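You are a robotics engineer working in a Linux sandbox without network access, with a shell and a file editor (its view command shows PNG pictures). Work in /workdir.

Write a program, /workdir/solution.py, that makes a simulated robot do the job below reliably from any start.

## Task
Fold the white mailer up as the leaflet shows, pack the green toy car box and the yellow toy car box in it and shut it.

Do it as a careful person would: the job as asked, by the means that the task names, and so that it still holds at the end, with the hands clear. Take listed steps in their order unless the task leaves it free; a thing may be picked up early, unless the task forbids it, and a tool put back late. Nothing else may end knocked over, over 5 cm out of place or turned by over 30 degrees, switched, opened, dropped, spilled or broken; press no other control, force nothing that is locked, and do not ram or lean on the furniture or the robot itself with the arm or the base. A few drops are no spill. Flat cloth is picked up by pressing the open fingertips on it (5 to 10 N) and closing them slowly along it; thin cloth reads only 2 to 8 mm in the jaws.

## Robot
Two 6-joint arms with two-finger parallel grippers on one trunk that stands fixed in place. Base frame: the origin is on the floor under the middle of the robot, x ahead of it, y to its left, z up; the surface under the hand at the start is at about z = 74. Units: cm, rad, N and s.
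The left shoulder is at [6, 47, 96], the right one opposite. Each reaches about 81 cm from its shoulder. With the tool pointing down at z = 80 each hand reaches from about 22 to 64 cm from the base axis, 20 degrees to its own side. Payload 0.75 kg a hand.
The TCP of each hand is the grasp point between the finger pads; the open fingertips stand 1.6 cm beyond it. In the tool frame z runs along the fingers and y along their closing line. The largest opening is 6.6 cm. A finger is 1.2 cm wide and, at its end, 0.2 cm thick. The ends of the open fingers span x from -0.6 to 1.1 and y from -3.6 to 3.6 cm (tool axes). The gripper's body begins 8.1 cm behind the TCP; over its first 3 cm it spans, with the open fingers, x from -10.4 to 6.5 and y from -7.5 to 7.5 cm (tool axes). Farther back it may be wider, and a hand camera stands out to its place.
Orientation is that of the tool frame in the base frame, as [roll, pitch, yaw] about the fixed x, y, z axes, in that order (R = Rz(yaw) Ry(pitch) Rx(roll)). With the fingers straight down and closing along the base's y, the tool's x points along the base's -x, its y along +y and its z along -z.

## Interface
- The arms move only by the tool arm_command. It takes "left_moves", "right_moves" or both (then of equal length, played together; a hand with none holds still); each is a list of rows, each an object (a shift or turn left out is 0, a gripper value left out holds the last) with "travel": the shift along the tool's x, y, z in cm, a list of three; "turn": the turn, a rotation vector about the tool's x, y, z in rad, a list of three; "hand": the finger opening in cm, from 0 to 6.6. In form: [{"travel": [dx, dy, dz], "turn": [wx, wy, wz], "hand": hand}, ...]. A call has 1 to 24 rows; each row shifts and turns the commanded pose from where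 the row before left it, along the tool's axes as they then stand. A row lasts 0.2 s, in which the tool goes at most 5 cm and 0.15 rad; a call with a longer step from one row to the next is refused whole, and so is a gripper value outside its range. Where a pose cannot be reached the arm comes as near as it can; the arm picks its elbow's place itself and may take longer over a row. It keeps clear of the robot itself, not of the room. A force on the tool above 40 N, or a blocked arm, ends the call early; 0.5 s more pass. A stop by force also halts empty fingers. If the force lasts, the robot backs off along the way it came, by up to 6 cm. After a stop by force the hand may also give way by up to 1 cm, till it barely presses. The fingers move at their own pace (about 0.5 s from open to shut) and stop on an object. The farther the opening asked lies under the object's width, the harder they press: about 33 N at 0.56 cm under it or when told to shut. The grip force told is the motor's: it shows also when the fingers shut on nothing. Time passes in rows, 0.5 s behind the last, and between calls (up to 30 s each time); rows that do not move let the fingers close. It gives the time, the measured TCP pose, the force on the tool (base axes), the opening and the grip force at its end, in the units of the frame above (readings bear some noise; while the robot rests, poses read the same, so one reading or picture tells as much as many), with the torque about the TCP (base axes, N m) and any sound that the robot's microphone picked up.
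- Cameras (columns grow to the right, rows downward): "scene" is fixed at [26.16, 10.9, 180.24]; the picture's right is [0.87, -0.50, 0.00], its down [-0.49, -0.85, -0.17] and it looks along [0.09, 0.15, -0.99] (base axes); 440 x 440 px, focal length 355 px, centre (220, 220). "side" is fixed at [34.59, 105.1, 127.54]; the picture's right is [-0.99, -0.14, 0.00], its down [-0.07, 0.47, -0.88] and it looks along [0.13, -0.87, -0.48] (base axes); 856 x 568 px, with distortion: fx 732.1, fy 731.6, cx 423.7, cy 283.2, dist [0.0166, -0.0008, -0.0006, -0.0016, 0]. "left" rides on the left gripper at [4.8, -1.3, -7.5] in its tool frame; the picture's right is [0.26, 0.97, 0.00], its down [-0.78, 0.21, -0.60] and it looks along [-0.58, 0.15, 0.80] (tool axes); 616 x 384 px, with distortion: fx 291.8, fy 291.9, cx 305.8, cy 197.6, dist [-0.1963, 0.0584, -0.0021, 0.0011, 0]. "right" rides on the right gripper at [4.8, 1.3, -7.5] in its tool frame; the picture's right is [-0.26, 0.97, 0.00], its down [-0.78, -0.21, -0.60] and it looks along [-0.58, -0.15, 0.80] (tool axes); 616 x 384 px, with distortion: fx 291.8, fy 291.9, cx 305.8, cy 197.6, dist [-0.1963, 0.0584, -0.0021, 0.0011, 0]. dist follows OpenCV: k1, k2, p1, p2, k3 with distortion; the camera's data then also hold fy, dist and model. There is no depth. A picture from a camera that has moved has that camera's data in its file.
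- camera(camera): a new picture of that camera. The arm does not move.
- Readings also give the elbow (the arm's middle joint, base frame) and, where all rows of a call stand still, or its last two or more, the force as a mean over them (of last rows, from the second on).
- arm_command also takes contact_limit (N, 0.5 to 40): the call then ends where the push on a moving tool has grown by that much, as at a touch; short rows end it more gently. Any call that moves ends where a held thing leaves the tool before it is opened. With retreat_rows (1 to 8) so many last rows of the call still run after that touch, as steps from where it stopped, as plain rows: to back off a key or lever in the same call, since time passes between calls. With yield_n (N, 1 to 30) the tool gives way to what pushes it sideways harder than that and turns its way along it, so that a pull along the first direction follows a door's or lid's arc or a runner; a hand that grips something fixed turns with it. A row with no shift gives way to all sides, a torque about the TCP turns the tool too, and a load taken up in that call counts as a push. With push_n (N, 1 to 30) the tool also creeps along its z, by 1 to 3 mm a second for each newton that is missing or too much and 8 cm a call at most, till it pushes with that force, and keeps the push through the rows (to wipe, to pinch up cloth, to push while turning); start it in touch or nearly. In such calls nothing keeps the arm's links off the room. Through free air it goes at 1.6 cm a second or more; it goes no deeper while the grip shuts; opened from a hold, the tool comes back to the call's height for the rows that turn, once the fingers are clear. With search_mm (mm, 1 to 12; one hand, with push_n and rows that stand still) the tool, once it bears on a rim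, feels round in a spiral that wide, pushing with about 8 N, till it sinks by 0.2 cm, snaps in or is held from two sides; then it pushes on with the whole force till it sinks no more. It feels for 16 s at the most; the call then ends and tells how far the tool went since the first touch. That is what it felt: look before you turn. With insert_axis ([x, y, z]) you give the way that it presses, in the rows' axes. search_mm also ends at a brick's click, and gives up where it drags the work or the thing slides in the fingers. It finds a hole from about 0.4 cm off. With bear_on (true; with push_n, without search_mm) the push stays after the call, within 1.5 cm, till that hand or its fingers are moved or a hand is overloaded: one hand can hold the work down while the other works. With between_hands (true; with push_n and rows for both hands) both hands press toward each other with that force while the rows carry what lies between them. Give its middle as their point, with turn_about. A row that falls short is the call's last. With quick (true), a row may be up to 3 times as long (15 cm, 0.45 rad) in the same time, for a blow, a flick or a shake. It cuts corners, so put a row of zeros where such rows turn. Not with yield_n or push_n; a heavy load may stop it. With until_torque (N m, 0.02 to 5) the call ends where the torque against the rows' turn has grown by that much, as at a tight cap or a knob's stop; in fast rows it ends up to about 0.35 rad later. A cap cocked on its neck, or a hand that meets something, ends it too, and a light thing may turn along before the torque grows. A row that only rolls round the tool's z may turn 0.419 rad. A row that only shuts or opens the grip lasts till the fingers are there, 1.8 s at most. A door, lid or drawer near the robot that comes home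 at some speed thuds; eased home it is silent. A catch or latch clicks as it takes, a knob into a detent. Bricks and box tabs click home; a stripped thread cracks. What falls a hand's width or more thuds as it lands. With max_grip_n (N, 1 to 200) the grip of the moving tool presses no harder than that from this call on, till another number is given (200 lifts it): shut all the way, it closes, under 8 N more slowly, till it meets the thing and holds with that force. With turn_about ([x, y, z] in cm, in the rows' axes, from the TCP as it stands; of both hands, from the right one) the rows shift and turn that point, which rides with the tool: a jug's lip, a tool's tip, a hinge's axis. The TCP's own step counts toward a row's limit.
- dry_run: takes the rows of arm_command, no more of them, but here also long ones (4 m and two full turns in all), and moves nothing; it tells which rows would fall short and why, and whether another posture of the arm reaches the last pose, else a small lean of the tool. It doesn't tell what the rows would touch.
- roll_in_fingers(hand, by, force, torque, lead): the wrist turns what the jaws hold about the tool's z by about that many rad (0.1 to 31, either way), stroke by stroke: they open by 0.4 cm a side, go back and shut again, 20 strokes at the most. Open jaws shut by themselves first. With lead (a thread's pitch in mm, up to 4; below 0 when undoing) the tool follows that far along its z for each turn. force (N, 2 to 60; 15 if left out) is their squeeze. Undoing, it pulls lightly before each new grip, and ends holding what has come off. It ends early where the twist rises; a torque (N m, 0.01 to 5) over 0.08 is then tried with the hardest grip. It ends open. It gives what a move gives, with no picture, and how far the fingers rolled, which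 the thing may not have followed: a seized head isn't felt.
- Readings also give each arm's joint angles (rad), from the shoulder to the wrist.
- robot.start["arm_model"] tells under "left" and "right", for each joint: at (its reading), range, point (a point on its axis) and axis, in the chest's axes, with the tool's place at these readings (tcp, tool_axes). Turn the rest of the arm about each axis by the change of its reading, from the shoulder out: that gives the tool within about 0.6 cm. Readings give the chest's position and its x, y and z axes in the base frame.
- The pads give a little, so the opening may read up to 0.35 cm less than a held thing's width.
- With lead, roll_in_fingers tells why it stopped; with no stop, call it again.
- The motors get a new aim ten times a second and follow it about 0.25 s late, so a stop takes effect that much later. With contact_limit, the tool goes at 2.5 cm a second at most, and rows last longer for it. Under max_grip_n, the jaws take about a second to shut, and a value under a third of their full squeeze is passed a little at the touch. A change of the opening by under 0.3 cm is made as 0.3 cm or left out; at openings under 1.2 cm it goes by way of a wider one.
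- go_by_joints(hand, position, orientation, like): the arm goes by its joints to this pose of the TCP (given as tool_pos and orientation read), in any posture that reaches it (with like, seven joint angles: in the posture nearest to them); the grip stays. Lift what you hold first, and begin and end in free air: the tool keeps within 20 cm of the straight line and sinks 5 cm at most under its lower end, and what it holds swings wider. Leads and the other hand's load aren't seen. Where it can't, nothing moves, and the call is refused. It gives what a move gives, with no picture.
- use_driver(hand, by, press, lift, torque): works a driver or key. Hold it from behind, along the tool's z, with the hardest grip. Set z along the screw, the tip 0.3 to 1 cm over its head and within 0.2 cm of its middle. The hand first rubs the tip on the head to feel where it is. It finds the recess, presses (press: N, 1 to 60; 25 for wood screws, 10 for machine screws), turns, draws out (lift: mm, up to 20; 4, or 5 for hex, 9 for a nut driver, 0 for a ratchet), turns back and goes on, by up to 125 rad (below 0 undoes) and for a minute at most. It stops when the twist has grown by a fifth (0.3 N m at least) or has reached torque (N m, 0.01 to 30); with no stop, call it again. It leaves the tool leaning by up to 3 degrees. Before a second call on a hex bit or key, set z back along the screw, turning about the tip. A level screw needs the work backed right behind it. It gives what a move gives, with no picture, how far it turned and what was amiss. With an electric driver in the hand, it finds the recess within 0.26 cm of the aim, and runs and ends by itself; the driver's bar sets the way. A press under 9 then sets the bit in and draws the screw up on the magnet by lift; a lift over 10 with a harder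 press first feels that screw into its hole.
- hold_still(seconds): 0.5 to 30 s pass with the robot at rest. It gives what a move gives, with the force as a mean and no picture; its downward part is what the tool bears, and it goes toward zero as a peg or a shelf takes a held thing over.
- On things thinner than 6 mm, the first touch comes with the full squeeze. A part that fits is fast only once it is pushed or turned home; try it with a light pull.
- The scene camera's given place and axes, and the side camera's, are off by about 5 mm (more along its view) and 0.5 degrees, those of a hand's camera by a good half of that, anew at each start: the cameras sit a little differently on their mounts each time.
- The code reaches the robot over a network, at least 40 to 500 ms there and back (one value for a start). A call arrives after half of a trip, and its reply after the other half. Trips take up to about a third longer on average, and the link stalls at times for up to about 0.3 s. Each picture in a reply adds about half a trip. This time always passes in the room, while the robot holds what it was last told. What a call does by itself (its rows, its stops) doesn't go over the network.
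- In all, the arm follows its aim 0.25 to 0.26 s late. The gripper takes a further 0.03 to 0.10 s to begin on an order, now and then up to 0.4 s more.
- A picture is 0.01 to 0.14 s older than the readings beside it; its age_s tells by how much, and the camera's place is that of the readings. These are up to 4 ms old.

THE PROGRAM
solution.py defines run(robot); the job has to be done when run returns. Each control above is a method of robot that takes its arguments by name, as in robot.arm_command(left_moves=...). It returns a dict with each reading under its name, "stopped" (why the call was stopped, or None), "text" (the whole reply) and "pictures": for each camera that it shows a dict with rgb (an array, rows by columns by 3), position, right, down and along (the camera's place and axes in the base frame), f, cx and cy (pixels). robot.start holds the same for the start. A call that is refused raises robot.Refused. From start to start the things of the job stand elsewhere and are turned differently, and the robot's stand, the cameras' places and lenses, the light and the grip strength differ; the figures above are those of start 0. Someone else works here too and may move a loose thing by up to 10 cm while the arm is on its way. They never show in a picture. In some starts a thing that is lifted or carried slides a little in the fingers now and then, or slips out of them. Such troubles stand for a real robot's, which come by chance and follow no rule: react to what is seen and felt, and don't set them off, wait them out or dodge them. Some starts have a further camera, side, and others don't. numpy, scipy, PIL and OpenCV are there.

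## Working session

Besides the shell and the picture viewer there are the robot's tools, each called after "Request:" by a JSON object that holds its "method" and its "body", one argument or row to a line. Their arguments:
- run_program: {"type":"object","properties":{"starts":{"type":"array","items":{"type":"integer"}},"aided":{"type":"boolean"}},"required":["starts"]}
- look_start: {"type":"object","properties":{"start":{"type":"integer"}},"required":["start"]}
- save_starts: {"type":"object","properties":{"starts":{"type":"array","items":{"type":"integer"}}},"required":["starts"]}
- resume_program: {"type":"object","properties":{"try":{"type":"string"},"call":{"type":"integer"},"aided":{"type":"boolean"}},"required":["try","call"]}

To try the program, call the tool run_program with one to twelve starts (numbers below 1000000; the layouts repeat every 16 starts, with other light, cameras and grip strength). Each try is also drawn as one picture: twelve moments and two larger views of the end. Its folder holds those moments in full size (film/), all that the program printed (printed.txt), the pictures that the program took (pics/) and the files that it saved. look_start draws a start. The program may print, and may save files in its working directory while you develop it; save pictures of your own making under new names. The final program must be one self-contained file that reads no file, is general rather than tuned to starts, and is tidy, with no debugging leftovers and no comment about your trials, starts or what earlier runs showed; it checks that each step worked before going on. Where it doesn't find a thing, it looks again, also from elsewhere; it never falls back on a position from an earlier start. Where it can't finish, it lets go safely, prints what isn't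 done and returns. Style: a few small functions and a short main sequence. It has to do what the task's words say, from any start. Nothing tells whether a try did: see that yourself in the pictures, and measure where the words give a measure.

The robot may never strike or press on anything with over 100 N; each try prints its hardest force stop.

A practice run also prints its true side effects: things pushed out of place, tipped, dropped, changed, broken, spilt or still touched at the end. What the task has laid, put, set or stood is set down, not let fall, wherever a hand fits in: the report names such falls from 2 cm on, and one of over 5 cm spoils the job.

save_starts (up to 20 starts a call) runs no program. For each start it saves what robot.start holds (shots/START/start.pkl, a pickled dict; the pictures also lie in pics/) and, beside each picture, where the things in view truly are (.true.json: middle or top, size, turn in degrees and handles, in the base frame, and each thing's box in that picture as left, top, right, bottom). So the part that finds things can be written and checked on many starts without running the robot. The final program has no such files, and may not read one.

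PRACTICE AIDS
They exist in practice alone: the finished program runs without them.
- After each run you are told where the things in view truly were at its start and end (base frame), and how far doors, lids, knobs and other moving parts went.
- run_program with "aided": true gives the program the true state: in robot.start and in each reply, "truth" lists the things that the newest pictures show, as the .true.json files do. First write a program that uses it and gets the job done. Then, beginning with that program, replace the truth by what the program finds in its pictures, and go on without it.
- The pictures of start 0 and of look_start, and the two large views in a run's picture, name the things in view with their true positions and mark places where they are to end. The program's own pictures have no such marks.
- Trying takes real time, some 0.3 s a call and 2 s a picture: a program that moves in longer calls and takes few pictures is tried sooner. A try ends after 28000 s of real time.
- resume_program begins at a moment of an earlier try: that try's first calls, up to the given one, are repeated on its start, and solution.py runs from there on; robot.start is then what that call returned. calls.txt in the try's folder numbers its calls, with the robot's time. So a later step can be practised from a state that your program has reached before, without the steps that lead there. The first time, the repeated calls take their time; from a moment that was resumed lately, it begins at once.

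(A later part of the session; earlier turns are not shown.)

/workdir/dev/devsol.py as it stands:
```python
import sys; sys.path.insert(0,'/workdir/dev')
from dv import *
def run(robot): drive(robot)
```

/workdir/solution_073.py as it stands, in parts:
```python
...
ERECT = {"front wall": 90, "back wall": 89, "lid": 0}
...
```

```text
truly, at the start (base frame, cm): white mailer middle [36.8, 15.8, 74.1], turned -125.0 degrees; green toy car box middle [31.9, 47.9, 74.9], turned 26.0 degrees; white mailer inside top [37.1, 15.6, 74.3], turned -125.0 degrees; yellow toy car box middle [46.4, -10.4, 74.9], turned -20.0 degrees; white mailer right wall top middle [28.1, 3.2, 74.1], turned to 0.0 degrees (shut 90.0, open 0.0); white mailer right inner wall middle [26.2, 0.5, 74.1], turned to 0.0 degrees (shut 90.0, open 0.0); white mailer right outer wall middle [30.0, 6.0, 74.1], turned to -0.0 degrees (shut 90.0, open 0.0); white mailer right front ear middle [23.8, 11.6, 74.1], turned to -0.0 degrees (shut 90.0, open 0.0); white mailer right back ear middle [37.4, 2.1, 74.1], turned to 0.0 degrees (shut 90.0, open 0.0); white mailer left front ear middle [36.2, 29.5, 74.1], turned to -0.0 degrees (shut 90.0, open 0.0); white mailer left wall top middle [45.5, 28.4, 74.1], turned to 0.0 degrees (shut 90.0, open 0.0); white mailer left outer wall middle [43.6, 25.6, 74.1], turned to -0.0 degrees (shut 90.0, open 0.0); white mailer left inner wall middle [47.4, 31.1, 74.1], turned to 0.0 degrees (shut 90.0, open 0.0); white mailer front wall middle [29.9, 20.6, 74.1], turned to 0.0 degrees (shut 90.0, open 0.0); white mailer right lid wing middle [44.9, -1.9, 74.1], turned to 0.0 degrees (shut 90.0, open 0.0); white mailer back wall middle [43.7, 11.0, 74.1], turned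 to -0.0 degrees (shut 90.0, open 0.0)
truly, at the end (base frame, cm): white mailer middle [36.5, 1.5, 74.1], turned -90.0 degrees; green toy car box middle [36.6, 4.2, 75.2], turned 179.0 degrees; white mailer inside top [36.9, 1.5, 74.3], turned -90.0 degrees; yellow toy car box middle [36.2, -1.2, 75.2], turned -1.0 degrees; white mailer right wall top middle [36.5, -7.0, 80.2], turned to 92.9 degrees (shut 90.0, open 0.0); white mailer right outer wall middle [36.5, -7.3, 77.2], turned to 89.6 degrees (shut 90.0, open 0.0); white mailer right inner wall middle [36.5, -6.6, 77.2], turned to 86.4 degrees (shut 90.0, open 0.0); white mailer right lid wing middle [36.6, -6.1, 77.8], turned to 90.3 degrees (shut 90.0, open 0.0); white mailer right back ear middle [39.4, -7.0, 77.0], turned to 89.5 degrees (shut 90.0, open 0.0); white mailer right front ear middle [33.4, -7.0, 77.1], turned to 89.5 degrees (shut 90.0, open 0.0); white mailer left wall top middle [36.5, 10.1, 80.2], turned to 93.8 degrees (shut 90.0, open 0.0); white mailer left outer wall middle [36.5, 10.4, 77.2], turned to 89.6 degrees (shut 90.0, open 0.0); white mailer left back ear middle [39.5, 10.1, 77.0], turned to 89.5 degrees (shut 90.0, open 0.0); white mailer left front ear middle [33.5, 10.1, 77.1], turned to 89.5 degrees (shut 90.0, open 0.0); white mailer left inner wall middle [36.5, 9.7, 77.2], turned to 85.5 degrees (shut 90.0, open 0.0); white mailer left lid wing middle [36.6, 9.3, 77.8], turned to 89.0 degrees (shut 90.0, open 0.0)
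truly, parts that move: white mailer right wall top turns from 90 (shut) to 0 (open) degrees: 0 at the start, 0 to 94.3 on the way, 92.9 at the end; white mailer right inner wall turns from 90 (shut) to 0 (open) degrees: 0 at the start, 0 to 110.1 on the way, 86.4 at the end; white mailer right outer wall turns from 90 (shut) to 0 (open) degrees: -0 at the start, -0 to 90.6 on the way, 89.6 at the end; white mailer right front ear turns from 90 (shut) to 0 (open) degrees: -0 at the start, -75.6 to 172 on the way, 89.5 at the end; white mailer right back ear turns from 90 (shut) to 0 (open) degrees: 0 at the start, -47.2 to 172 on the way, 89.5 at the end; white mailer left front ear turns from 90 (shut) to 0 (open) degrees: -0 at the start, -75.6 to 169.6 on the way, 89.5 at the end; white mailer left wall top turns from 90 (shut) to 0 (open) degrees: 0 at the start, 0 to 99.3 on the way, 93.8 at the end; white mailer left outer wall turns from 90 (shut) to 0 (open) degrees: -0 at the start, -4.3 to 90.4 on the way, 89.6 at the end
The mailer is folded, packed and shut.

start 72: the program ran to its end; ended at 1411 s after 651 calls; force stops 0; side effects: none; picture: runs/073_start72/film.png
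truly, at the start (base frame, cm): white mailer middle [38.4, 18.1, 74.1], turned -68.0 degrees; green toy car box middle [29.3, 42.7, 74.9], turned 19.0 degrees; white mailer inside top [38.8, 18.3, 74.3], turned -68.0 degrees; yellow toy car box middle [33.1, -3.0, 74.9], turned -9.0 degrees; white mailer right front ear middle [34.9, 4.9, 74.1], turned to -0.0 degrees (shut 90.0, open 0.0); white mailer front wall middle [30.6, 15.0, 74.1], turned to 0.0 degrees (shut 90.0, open 0.0); white mailer right outer wall middle [42.9, 7.1, 74.1], turned to -0.0 degrees (shut 90.0, open 0.0); white mailer right wall top middle [44.2, 4.0, 74.1], turned to 0.0 degrees (shut 90.0, open 0.0); white mailer right inner wall middle [45.5, 0.9, 74.1], turned to 0.0 degrees (shut 90.0, open 0.0); white mailer left inner wall middle [31.4, 35.4, 74.1], turned to 0.0 degrees (shut 90.0, open 0.0); white mailer left wall top middle [32.6, 32.3, 74.1], turned to 0.0 degrees (shut 90.0, open 0.0); white mailer right back ear middle [50.2, 11.2, 74.1], turned to 0.0 degrees (shut 90.0, open 0.0); white mailer left outer wall middle [33.9, 29.2, 74.1], turned to -0.0 degrees (shut 90.0, open 0.0); white mailer left front ear middle [26.6, 25.1, 74.1], turned to -0.0 degrees (shut 90.0, open 0.0); white mailer left back ear middle [42.0, 31.4, 74.1], turned to 0.0 degrees (shut 90.0, open 0.0); white mailer back wall middle [46.3, 21.4, 74.1], turned to -0.0 degrees (shut 90.0, open 0.0)
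truly, at the end (base frame, cm): white mailer middle [37.5, 4.9, 74.1], turned -90.0 degrees; green toy car box middle [19.7, 42.1, 74.9], turned 18.0 degrees; white mailer inside top [37.9, 4.9, 74.3], turned -90.0 degrees; yellow toy car box middle [50.7, -25.3, 74.9], turned 171.0 degrees; white mailer right lid wing middle [43.0, -5.0, 85.5], turned to 0.0 degrees (shut 90.0, open 0.0); white mailer left lid wing middle [42.9, 14.8, 85.5], turned to 0.1 degrees (shut 90.0, open 0.0); white mailer right wall top middle [37.5, -3.6, 80.2], turned to 93.0 degrees (shut 90.0, open 0.0); white mailer left wall top middle [37.4, 13.4, 80.2], turned to 93.7 degrees (shut 90.0, open 0.0); white mailer right outer wall middle [37.5, -4.0, 77.2], turned to 89.6 degrees (shut 90.0, open 0.0); white mailer right inner wall middle [37.5, -3.2, 77.2], turned to 86.3 degrees (shut 90.0, open 0.0); white mailer right front ear middle [34.5, -3.6, 77.1], turned to 89.5 degrees (shut 90.0, open 0.0); white mailer right back ear middle [40.5, -3.6, 77.1], turned to 89.5 degrees (shut 90.0, open 0.0); white mailer left outer wall middle [37.4, 13.7, 77.2], turned to 89.6 degrees (shut 90.0, open 0.0); white mailer tuck flap middle [43.1, 4.9, 93.4], turned to -1.5 degrees (shut 90.0, open 0.0); white mailer left back ear middle [40.5, 13.4, 77.1], turned to 89.5 degrees (shut 90.0, open 0.0); white mailer left inner wall middle [37.4, 13.0, 77.2], turned to 85.6 degrees (shut 90.0, open 0.0)
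truly, parts that move: white mailer right front ear turns from 90 (shut) to 0 (open) degrees: -0 at the start, -74.4 to 172 on the way, 89.5 at the end; white mailer front wall turns from 90 (shut) to 0 (open) degrees: 0 at the start, 0 to 159.6 on the way, 90 at the end; white mailer right outer wall turns from 90 (shut) to 0 (open) degrees: -0 at the start, -0.1 to 90.6 on the way, 89.6 at the end; white mailer right wall top turns from 90 (shut) to 0 (open) degrees: 0 at the start, 0 to 98.2 on the way, 93 at the end; white mailer right inner wall turns from 90 (shut) to 0 (open) degrees: 0 at the start, -0.1 to 109 on the way, 86.3 at the end; white mailer left inner wall turns from 90 (shut) to 0 (open) degrees: 0 at the start, 0 to 109.7 on the way, 85.6 at the end; white mailer left wall top turns from 90 (shut) to 0 (open) degrees: 0 at the start, 0 to 98.8 on the way, 93.7 at the end; white mailer right back ear turns from 90 (shut) to 0 (open) degrees: 0 at the start, -47.4 to 171.1 on the way, 89.5 at the end
pack the green toy car box: a move was cut short (out of reach)
pack the green toy car box: the green toy car box was not found
pack the green toy car box: a move was cut short (out of reach)
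pack the green toy car box: a move was cut short (out of reach)
pack the green toy car box: a move was cut short (out of reach)
pack the green toy car box: a move was cut short (out of reach)
pack the green toy car box: a move was cut short (out of reach)
Stopped: no success in 7 attempts. Not done: pack the green toy car box; pack the yellow toy car box; fold the lid's left wing in; fold the lid's right wing in; shut the lid.

start 73: the program ran to its end; ended at 1563 s after 668 calls; force stops 0; side effects: none; picture: runs/073_start73/film.png
truly, at the start (base frame, cm): white mailer middle [36.3, 21.0, 74.1], turned -75.0 degrees; green toy car box middle [50.2, 45.0, 74.9], turned -1.0 degrees; white mailer inside top [36.7, 21.1, 74.3], turned -75.0 degrees; yellow toy car box middle [34.0, -10.2, 74.9], turned -29.0 degrees; white mailer right front ear middle [31.2, 8.3, 74.1], turned to -0.0 degrees (shut 90.0, open 0.0); white mailer right wall top middle [40.4, 6.2, 74.1], turned to 0.0 degrees (shut 90.0, open 0.0); white mailer right inner wall middle [41.3, 3.0, 74.1], turned to 0.0 degrees (shut 90.0, open 0.0); white mailer right outer wall middle [39.5, 9.5, 74.1], turned to -0.0 degrees (shut 90.0, open 0.0); white mailer left inner wall middle [31.4, 38.9, 74.1], turned to 0.0 degrees (shut 90.0, open 0.0); white mailer front wall middle [28.2, 18.7, 74.1], turned to 0.0 degrees (shut 90.0, open 0.0); white mailer left wall top middle [32.3, 35.7, 74.1], turned to 0.0 degrees (shut 90.0, open 0.0); white mailer left outer wall middle [33.2, 32.5, 74.1], turned to -0.0 degrees (shut 90.0, open 0.0); white mailer left back ear middle [41.5, 33.7, 74.1], turned to 0.0 degrees (shut 90.0, open 0.0); white mailer right back ear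 middle [47.2, 12.7, 74.1], turned to 0.0 degrees (shut 90.0, open 0.0); white mailer left front ear middle [25.4, 29.2, 74.1], turned to -0.0 degrees (shut 90.0, open 0.0); white mailer left lid wing middle [49.9, 35.0, 74.1], turned to 0.0 degrees (shut 90.0, open 0.0)
truly, at the end (base frame, cm): white mailer middle [37.3, 1.8, 74.1], turned -90.0 degrees; green toy car box middle [37.6, 4.6, 75.2], turned 179.0 degrees; white mailer inside top [37.7, 1.8, 74.3], turned -90.0 degrees; yellow toy car box middle [37.5, -1.0, 75.2], turned 0.0 degrees; white mailer right wall top middle [37.3, -6.7, 80.2], turned to 92.8 degrees (shut 90.0, open 0.0); white mailer right outer wall middle [37.3, -7.0, 77.2], turned to 89.6 degrees (shut 90.0, open 0.0); white mailer right inner wall middle [37.3, -6.3, 77.2], turned to 86.5 degrees (shut 90.0, open 0.0); white mailer right lid wing middle [37.4, -5.8, 77.8], turned to 90.9 degrees (shut 90.0, open 0.0); white mailer right front ear middle [34.3, -6.7, 77.1], turned to 89.5 degrees (shut 90.0, open 0.0); white mailer right back ear middle [40.3, -6.7, 77.0], turned to 89.5 degrees (shut 90.0, open 0.0); white mailer left wall top middle [37.3, 10.4, 80.3], turned to 89.7 degrees (shut 90.0, open 0.0); white mailer left outer wall middle [37.3, 10.7, 77.2], turned to 89.5 degrees (shut 90.0, open 0.0); white mailer left back ear middle [40.3, 10.4, 77.0], turned to 89.5 degrees (shut 90.0, open 0.0); white mailer left inner wall middle [37.3, 10.0, 77.3], turned to 89.6 degrees (shut 90.0, open 0.0); white mailer left front ear middle [34.2, 10.3, 77.1], turned to 89.5 degrees (shut 90.0, open 0.0); white mailer left lid wing middle [37.4, 9.6, 77.8], turned to 89.0 degrees (shut 90.0, open 0.0)
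truly, parts that move: white mailer right front ear turns from 90 (shut) to 0 (open) degrees: -0 at the start, -72 to 172 on the way, 89.5 at the end; white mailer right wall top turns from 90 (shut) to 0 (open) degrees: 0 at the start, 0 to 97.5 on the way, 92.8 at the end; white mailer right inner wall turns from 90 (shut) to 0 (open) degrees: 0 at the start, -0.1 to 108.5 on the way, 86.5 at the end; white mailer right outer wall turns from 90 (shut) to 0 (open) degrees: -0 at the start, -0 to 90.5 on the way, 89.6 at the end; white mailer left inner wall turns from 90 (shut) to 0 (open) degrees: 0 at the start, 0 to 109.6 on the way, 89.6 at the end; white mailer front wall turns from 90 (shut) to 0 (open) degrees: 0 at the start, 0 to 158.6 on the way, 89.3 at the end; white mailer left wall top turns from 90 (shut) to 0 (open) degrees: 0 at the start, 0 to 98.6 on the way, 89.7 at the end; white mailer left outer wall turns from 90 (shut) to 0 (open) degrees: -0 at the start, -0.1 to 90.5 on the way, 89.5 at the end
The mailer is folded, packed and shut.

start 77: the program ran to its end; ended at 1737 s after 712 calls; force stops 0; side effects: none; picture: runs/073_start77/film.png
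truly, at the start (base frame, cm): white mailer middle [31.7, 17.0, 74.1], turned -64.0 degrees; green toy car box middle [53.3, 45.4, 74.9], turned 10.0 degrees; white mailer inside top [32.0, 17.2, 74.3], turned -64.0 degrees; yellow toy car box middle [48.5, -9.1, 74.9], turned -28.0 degrees; oak stave middle [42.1, -51.9, 79.8], turned 0.0 degrees; oak stave middle [37.9, -51.9, 79.8], turned 0.0 degrees; oak stave middle [46.3, -51.9, 79.8], turned 0.0 degrees; oak stave middle [33.7, -51.9, 79.8], turned 0.0 degrees; oak stave middle [29.5, -51.9, 79.8], turned 0.0 degrees; stave rest middle [40.0, -51.9, 75.3], turned 0.0 degrees; press plunger middle [48.5, -40.7, 78.7], turned -90.0 degrees; basket hoop middle [33.5, -38.5, 74.8], turned -90.0 degrees; white mailer left lid wing middle [42.5, 33.2, 74.1], turned to 0.0 degrees (shut 90.0, open 0.0); white mailer left back ear middle [34.4, 30.4, 74.1], turned to 0.0 degrees (shut 90.0, open 0.0); white mailer left inner wall middle [23.6, 33.8, 74.1], turned to 0.0 degrees (shut 90.0, open 0.0); white mailer left wall top middle [25.0, 30.8, 74.1], turned to 0.0 degrees (shut 90.0, open 0.0)
truly, at the end (base frame, cm): white mailer middle [37.1, 2.2, 74.1], turned -90.0 degrees; green toy car box middle [37.3, 5.3, 75.2], turned -2.0 degrees; white mailer inside top [37.5, 2.2, 74.3], turned -90.0 degrees; yellow toy car box middle [37.2, -0.3, 75.2], turned 0.0 degrees; white mailer right wall top middle [37.1, -6.3, 80.2], turned to 93.7 degrees (shut 90.0, open 0.0); white mailer right outer wall middle [37.1, -6.7, 77.2], turned to 89.6 degrees (shut 90.0, open 0.0); white mailer right inner wall middle [37.1, -5.9, 77.2], turned to 85.6 degrees (shut 90.0, open 0.0); white mailer right back ear middle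 [40.1, -6.3, 77.0], turned to 89.5 degrees (shut 90.0, open 0.0); white mailer right lid wing middle [37.2, -5.4, 77.8], turned to 91.8 degrees (shut 90.0, open 0.0); white mailer right front ear middle [34.0, -6.3, 77.1], turned to 89.5 degrees (shut 90.0, open 0.0); white mailer left wall top middle [37.0, 10.7, 80.2], turned to 93.0 degrees (shut 90.0, open 0.0); white mailer left outer wall middle [37.0, 11.1, 77.2], turned to 89.6 degrees (shut 90.0, open 0.0); white mailer left back ear middle [40.0, 10.7, 77.0], turned to 89.5 degrees (shut 90.0, open 0.0); white mailer left inner wall middle [37.0, 10.3, 77.2], turned to 86.3 degrees (shut 90.0, open 0.0); white mailer left front ear middle [34.0, 10.7, 77.1], turned to 89.5 degrees (shut 90.0, open 0.0); white mailer left lid wing middle [37.1, 9.9, 77.8], turned to 89.3 degrees (shut 90.0, open 0.0)
truly, parts that move: white mailer left lid wing turns from 90 (shut) to 0 (open) degrees: 0 at the start, 0 to 165.6 on the way, 89.3 at the end; white mailer left back ear turns from 90 (shut) to 0 (open) degrees: 0 at the start, -21.1 to 150.9 on the way, 89.5 at the end; white mailer left inner wall turns from 90 (shut) to 0 (open) degrees: 0 at the start, 0 to 109.3 on the way, 86.3 at the end; white mailer left wall top turns from 90 (shut) to 0 (open) degrees: 0 at the start, 0 to 98.4 on the way, 93 at the end; white mailer lid turns from 90 (shut) to 0 (open) degrees: -0 at the start, -2.1 to 91.5 on the way, 91.5 at the end; white mailer tuck flap turns from 90 (shut) to 0 (open) degrees: -0 at the start, -1.6 to 124.7 on the way, 88.1 at the end; white mailer back wall turns from 90 (shut) to 0 (open) degrees: -0 at the start, -0 to 91.3 on the way, 91 at the end; white mailer left outer wall turns from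 90 (shut) to 0 (open) degrees: -0 at the start, -0.1 to 90.4 on the way, 89.6 at the end
fold the front wall up: the wall's edge slipped off the finger
The mailer is folded, packed and shut.
```

View /workdir/runs/073_start72/film.png

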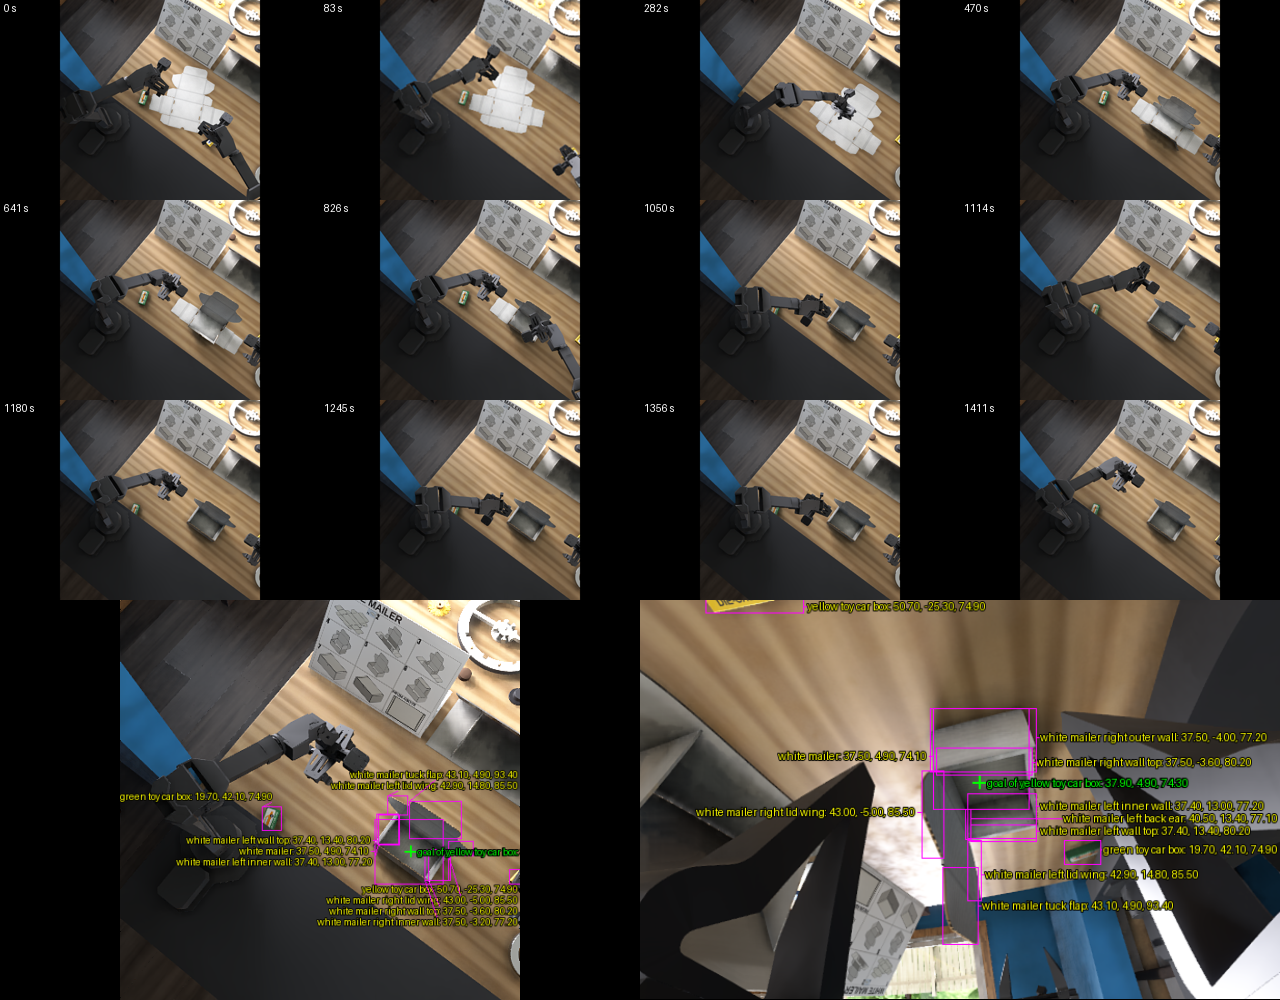

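```bash
cd /workdir
cut -c1-110 runs/073_start67/calls.txt | sed -n '68,100p'; echo; cut -c1-130 runs/073_start72/calls.txt | grep -n -i "reach" | head; ls runs/073_start72 runs/073_start72/pics | head -20
```

```text
68 156.6 s arm_command
69 157.8 s arm_command
70 158.1 s camera
71 161.5 s arm_command
72 167.0 s arm_command
73 170.6 s arm_command
74 171.7 s arm_command
75 172.0 s camera
76 173.9 s arm_command
77 176.7 s arm_command
78 177.9 s arm_command
79 180.6 s arm_command
80 181.7 s arm_command
81 183.1 s arm_command
82 184.3 s arm_command
83 185.8 s arm_command
84 187.6 s arm_command
85 187.9 s camera
86 188.5 s camera
87 189.0 s camera
88 193.8 s arm_command
89 194.1 s camera
90 198.8 s arm_command
91 203.8 s arm_command
92 206.4 s arm_command
93 207.8 s arm_command
94 209.5 s arm_command
95 213.5 s arm_command
96 215.6 s arm_command
97 221.2 s arm_command
98 222.6 s arm_command
99 222.9 s camera
100 227.6 s arm_command

runs/073_start72:
calls.txt
film
film.png
pics
printed.txt
solution.py

runs/073_start72/pics:
000_left.json
000_left.png
000_right.json
000_right.png
000_scene.json
000_scene.png
000_side.json
000_side.png
004_scene.json
004_scene.png
008_left.json
```

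```bash
cd /workdir && cp dev/devsol.py solution.py
```

```text
(no output)
```

Request:
{"method": "run_program", "body": {
  "starts": [67,72],
  "aided": true
}}

```text
start 67: the program ran to its end; ended at 1822 s after 770 calls; force stops 0; side effects: none; picture: runs/074_start67/film.png
truly, at the start (base frame, cm): white mailer middle [33.5, 20.8, 74.1], turned -52.0 degrees; green toy car box middle [32.5, 44.2, 74.9], turned -14.0 degrees; white mailer inside top [33.8, 21.0, 74.3], turned -52.0 degrees; yellow toy car box middle [51.0, -6.8, 74.9], turned -24.0 degrees; white mailer right front ear middle [33.5, 7.1, 74.1], turned to -0.0 degrees (shut 90.0, open 0.0); white mailer front wall middle [26.8, 15.7, 74.1], turned to 0.0 degrees (shut 90.0, open 0.0); white mailer right outer wall middle [40.7, 11.4, 74.1], turned to -0.0 degrees (shut 90.0, open 0.0); white mailer right wall top middle [42.8, 8.7, 74.1], turned to 0.0 degrees (shut 90.0, open 0.0); white mailer right inner wall middle [44.8, 6.0, 74.1], turned to 0.0 degrees (shut 90.0, open 0.0); white mailer left inner wall middle [22.1, 35.5, 74.1], turned to 0.0 degrees (shut 90.0, open 0.0); white mailer left wall top middle [24.2, 32.9, 74.1], turned to 0.0 degrees (shut 90.0, open 0.0); white mailer left back ear middle [33.4, 34.5, 74.1], turned to 0.0 degrees (shut 90.0, open 0.0); white mailer left outer wall middle [26.2, 30.2, 74.1], turned to -0.0 degrees (shut 90.0, open 0.0); white mailer right back ear middle [46.7, 17.2, 74.1], turned to 0.0 degrees (shut 90.0, open 0.0); white mailer left lid wing middle [40.7, 38.9, 74.1], turned to 0.0 degrees (shut 90.0, open 0.0); white mailer left front ear middle [20.3, 24.3, 74.1], turned to -0.0 degrees (shut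 90.0, open 0.0)
truly, at the end (base frame, cm): white mailer middle [37.1, 2.4, 74.1], turned -89.0 degrees; green toy car box middle [37.3, 5.1, 75.2], turned -179.0 degrees; white mailer inside top [37.5, 2.4, 74.3], turned -89.0 degrees; yellow toy car box middle [37.3, -0.7, 75.2], turned 2.0 degrees; white mailer right wall top middle [37.2, -6.1, 80.2], turned to 92.7 degrees (shut 90.0, open 0.0); white mailer right outer wall middle [37.2, -6.5, 77.2], turned to 89.6 degrees (shut 90.0, open 0.0); white mailer right inner wall middle [37.2, -5.8, 77.2], turned to 86.6 degrees (shut 90.0, open 0.0); white mailer right lid wing middle [37.3, -5.2, 77.8], turned to 92.1 degrees (shut 90.0, open 0.0); white mailer right front ear middle [34.2, -6.2, 77.1], turned to 89.5 degrees (shut 90.0, open 0.0); white mailer right back ear middle [40.2, -6.1, 77.0], turned to 89.5 degrees (shut 90.0, open 0.0); white mailer left wall top middle [36.9, 10.9, 80.2], turned to 93.0 degrees (shut 90.0, open 0.0); white mailer left outer wall middle [36.9, 11.2, 77.2], turned to 89.6 degrees (shut 90.0, open 0.0); white mailer left back ear middle [39.9, 10.9, 77.0], turned to 89.5 degrees (shut 90.0, open 0.0); white mailer left inner wall middle [36.9, 10.5, 77.2], turned to 86.3 degrees (shut 90.0, open 0.0); white mailer left front ear middle [33.8, 10.8, 77.1], turned to 89.5 degrees (shut 90.0, open 0.0); white mailer left lid wing middle [37.0, 10.1, 77.8], turned to 90.5 degrees (shut 90.0, open 0.0)
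truly, parts that move: white mailer right front ear turns from 90 (shut) to 0 (open) degrees: -0 at the start, -74.9 to 172 on the way, 89.5 at the end; white mailer front wall turns from 90 (shut) to 0 (open) degrees: 0 at the start, 0 to 160.6 on the way, 89.3 at the end; white mailer right outer wall turns from 90 (shut) to 0 (open) degrees: -0 at the start, -0 to 90.5 on the way, 89.6 at the end; white mailer right wall top turns from 90 (shut) to 0 (open) degrees: 0 at the start, 0 to 98.4 on the way, 92.7 at the end; white mailer right inner wall turns from 90 (shut) to 0 (open) degrees: 0 at the start, -0.1 to 109.3 on the way, 86.6 at the end; white mailer left inner wall turns from 90 (shut) to 0 (open) degrees: 0 at the start, 0 to 109.6 on the way, 86.3 at the end; white mailer left wall top turns from 90 (shut) to 0 (open) degrees: 0 at the start, 0 to 98 on the way, 93 at the end; white mailer left back ear turns from 90 (shut) to 0 (open) degrees: 0 at the start, -22.1 to 153.9 on the way, 89.5 at the end

start 72: the program ran to its end; ended at 1661 s after 779 calls; force stops 0; side effects: none; picture: runs/074_start72/film.png
truly, at the start (base frame, cm): white mailer middle [38.4, 18.1, 74.1], turned -68.0 degrees; green toy car box middle [29.3, 42.7, 74.9], turned 19.0 degrees; white mailer inside top [38.8, 18.3, 74.3], turned -68.0 degrees; yellow toy car box middle [33.1, -3.0, 74.9], turned -9.0 degrees; white mailer right front ear middle [34.9, 4.9, 74.1], turned to -0.0 degrees (shut 90.0, open 0.0); white mailer front wall middle [30.6, 15.0, 74.1], turned to 0.0 degrees (shut 90.0, open 0.0); white mailer right outer wall middle [42.9, 7.1, 74.1], turned to -0.0 degrees (shut 90.0, open 0.0); white mailer right wall top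 middle [44.2, 4.0, 74.1], turned to 0.0 degrees (shut 90.0, open 0.0); white mailer right inner wall middle [45.5, 0.9, 74.1], turned to 0.0 degrees (shut 90.0, open 0.0); white mailer left inner wall middle [31.4, 35.4, 74.1], turned to 0.0 degrees (shut 90.0, open 0.0); white mailer left wall top middle [32.6, 32.3, 74.1], turned to 0.0 degrees (shut 90.0, open 0.0); white mailer right back ear middle [50.2, 11.2, 74.1], turned to 0.0 degrees (shut 90.0, open 0.0); white mailer left outer wall middle [33.9, 29.2, 74.1], turned to -0.0 degrees (shut 90.0, open 0.0); white mailer left front ear middle [26.6, 25.1, 74.1], turned to -0.0 degrees (shut 90.0, open 0.0); white mailer left back ear middle [42.0, 31.4, 74.1], turned to 0.0 degrees (shut 90.0, open 0.0); white mailer back wall middle [46.3, 21.4, 74.1], turned to -0.0 degrees (shut 90.0, open 0.0)
truly, at the end (base frame, cm): white mailer middle [36.7, 2.2, 74.1], turned -90.0 degrees; green toy car box middle [37.1, 4.9, 75.2], turned -179.0 degrees; white mailer inside top [37.1, 2.2, 74.3], turned -90.0 degrees; yellow toy car box middle [37.2, -0.5, 75.2], turned -180.0 degrees; white mailer right wall top middle [36.7, -6.3, 80.2], turned to 93.4 degrees (shut 90.0, open 0.0); white mailer right outer wall middle [36.7, -6.7, 77.2], turned to 89.6 degrees (shut 90.0, open 0.0); white mailer right back ear middle [39.7, -6.3, 77.0], turned to 89.5 degrees (shut 90.0, open 0.0); white mailer right inner wall middle [36.7, -6.0, 77.2], turned to 86.0 degrees (shut 90.0, open 0.0); white mailer right lid wing middle [36.8, -5.5, 77.8], turned to 90.4 degrees (shut 90.0, open 0.0); white mailer right front ear middle [33.7, -6.3, 77.1], turned to 89.5 degrees (shut 90.0, open 0.0); white mailer left wall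 top middle [36.6, 10.7, 80.2], turned to 92.9 degrees (shut 90.0, open 0.0); white mailer left outer wall middle [36.6, 11.0, 77.2], turned to 89.6 degrees (shut 90.0, open 0.0); white mailer left back ear middle [39.6, 10.7, 77.0], turned to 89.5 degrees (shut 90.0, open 0.0); white mailer left inner wall middle [36.6, 10.3, 77.2], turned to 86.4 degrees (shut 90.0, open 0.0); white mailer left lid wing middle [36.7, 9.9, 77.8], turned to 89.0 degrees (shut 90.0, open 0.0); white mailer left front ear middle [33.6, 10.7, 77.1], turned to 89.5 degrees (shut 90.0, open 0.0)
truly, parts that move: white mailer right front ear turns from 90 (shut) to 0 (open) degrees: -0 at the start, -78.5 to 172 on the way, 89.5 at the end; white mailer front wall turns from 90 (shut) to 0 (open) degrees: 0 at the start, 0 to 161.3 on the way, 89.2 at the end; white mailer right outer wall turns from 90 (shut) to 0 (open) degrees: -0 at the start, -0 to 90.6 on the way, 89.6 at the end; white mailer right wall top turns from 90 (shut) to 0 (open) degrees: 0 at the start, 0 to 94.6 on the way, 93.4 at the end; white mailer right inner wall turns from 90 (shut) to 0 (open) degrees: 0 at the start, -0.1 to 109.8 on the way, 86 at the end; white mailer left inner wall turns from 90 (shut) to 0 (open) degrees: 0 at the start, 0 to 107.4 on the way, 86.4 at the end; white mailer left wall top turns from 90 (shut) to 0 (open) degrees: 0 at the start, 0 to 98.7 on the way, 92.9 at the end; white mailer right back ear turns from 90 (shut) to 0 (open) degrees: 0 at the start, -47.6 to 167.9 on the way, 89.5 at the end
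```

```bash
cd /workdir && cp solution_073.py solution.py; python dev/summ.py 074_start67 | cut -c1-600; python dev/summ.py 074_start72 lside | cut -c1-300 | head -12; grep -m2 "out of reach" runs/074_start72/dev.txt
```

```text
074_start67 <survey1 21> <parkg 52> 
  the yellow toy car box was not picked up B59 pick_car:89
  <parky 90> <fetch 160> <survey2 198> flick fw5/0 
  the wall's edge slipped off the finger B216 fold_front_wall:96
  [36.9 6.3 -85] fw5 [37.4 4.9 -90] flick fw24/0 [37.9 4.5 -88] rfe-38 fw87 lfe-38 <front 273> flick rbe18/0 [38.6 4.1 -87] lbe-9+9 bw81 rbe-6+6 <back 332> [38.7 3.9 -87] bw60 rbe95 rfe93 fw80 <rears 366> [39.2 3.8 -90] lwg4 lbe82 bw72 fw72 lfe94 <lears 404> flick riw8/4 raise[26,8,11,72,72] [39.3 3.6 -90] riw11 rwt8 row25 <rraise 432> roll[90,45,27,92,71] s s s k2 close[90,80,100,87,87] press[90,93,86,88,88] [37.5 5 -90] bw89 riw86 rwt93 fw88 <rside 493> flick liw5/5 raise[2,7,6,88,89] [37.6 5.1 -90] low31 lwt7 liw6 <lraise 523> roll[90,53,16,91,89] s s k2 close[90,80,100,88,89] press[90,93,8
074_start72 <lside 514> [38.3 4.6 -91] <green 548> [38.3 4.6 -91] 
  the toy car box slipped out of the fingers B610 carry:100
  [38.3 4.6 -91] s s B634 carry:98
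  [38.3 4.6 -91] [38.3 4.7 -91] <yellow 677> [38 4.5 -90] lwg89 <lwing 707> [37.3 2.2 -90] rwg90 <rwing 737> [36.7 2.2 -90] l91 t-1+106 <shut 779>
```

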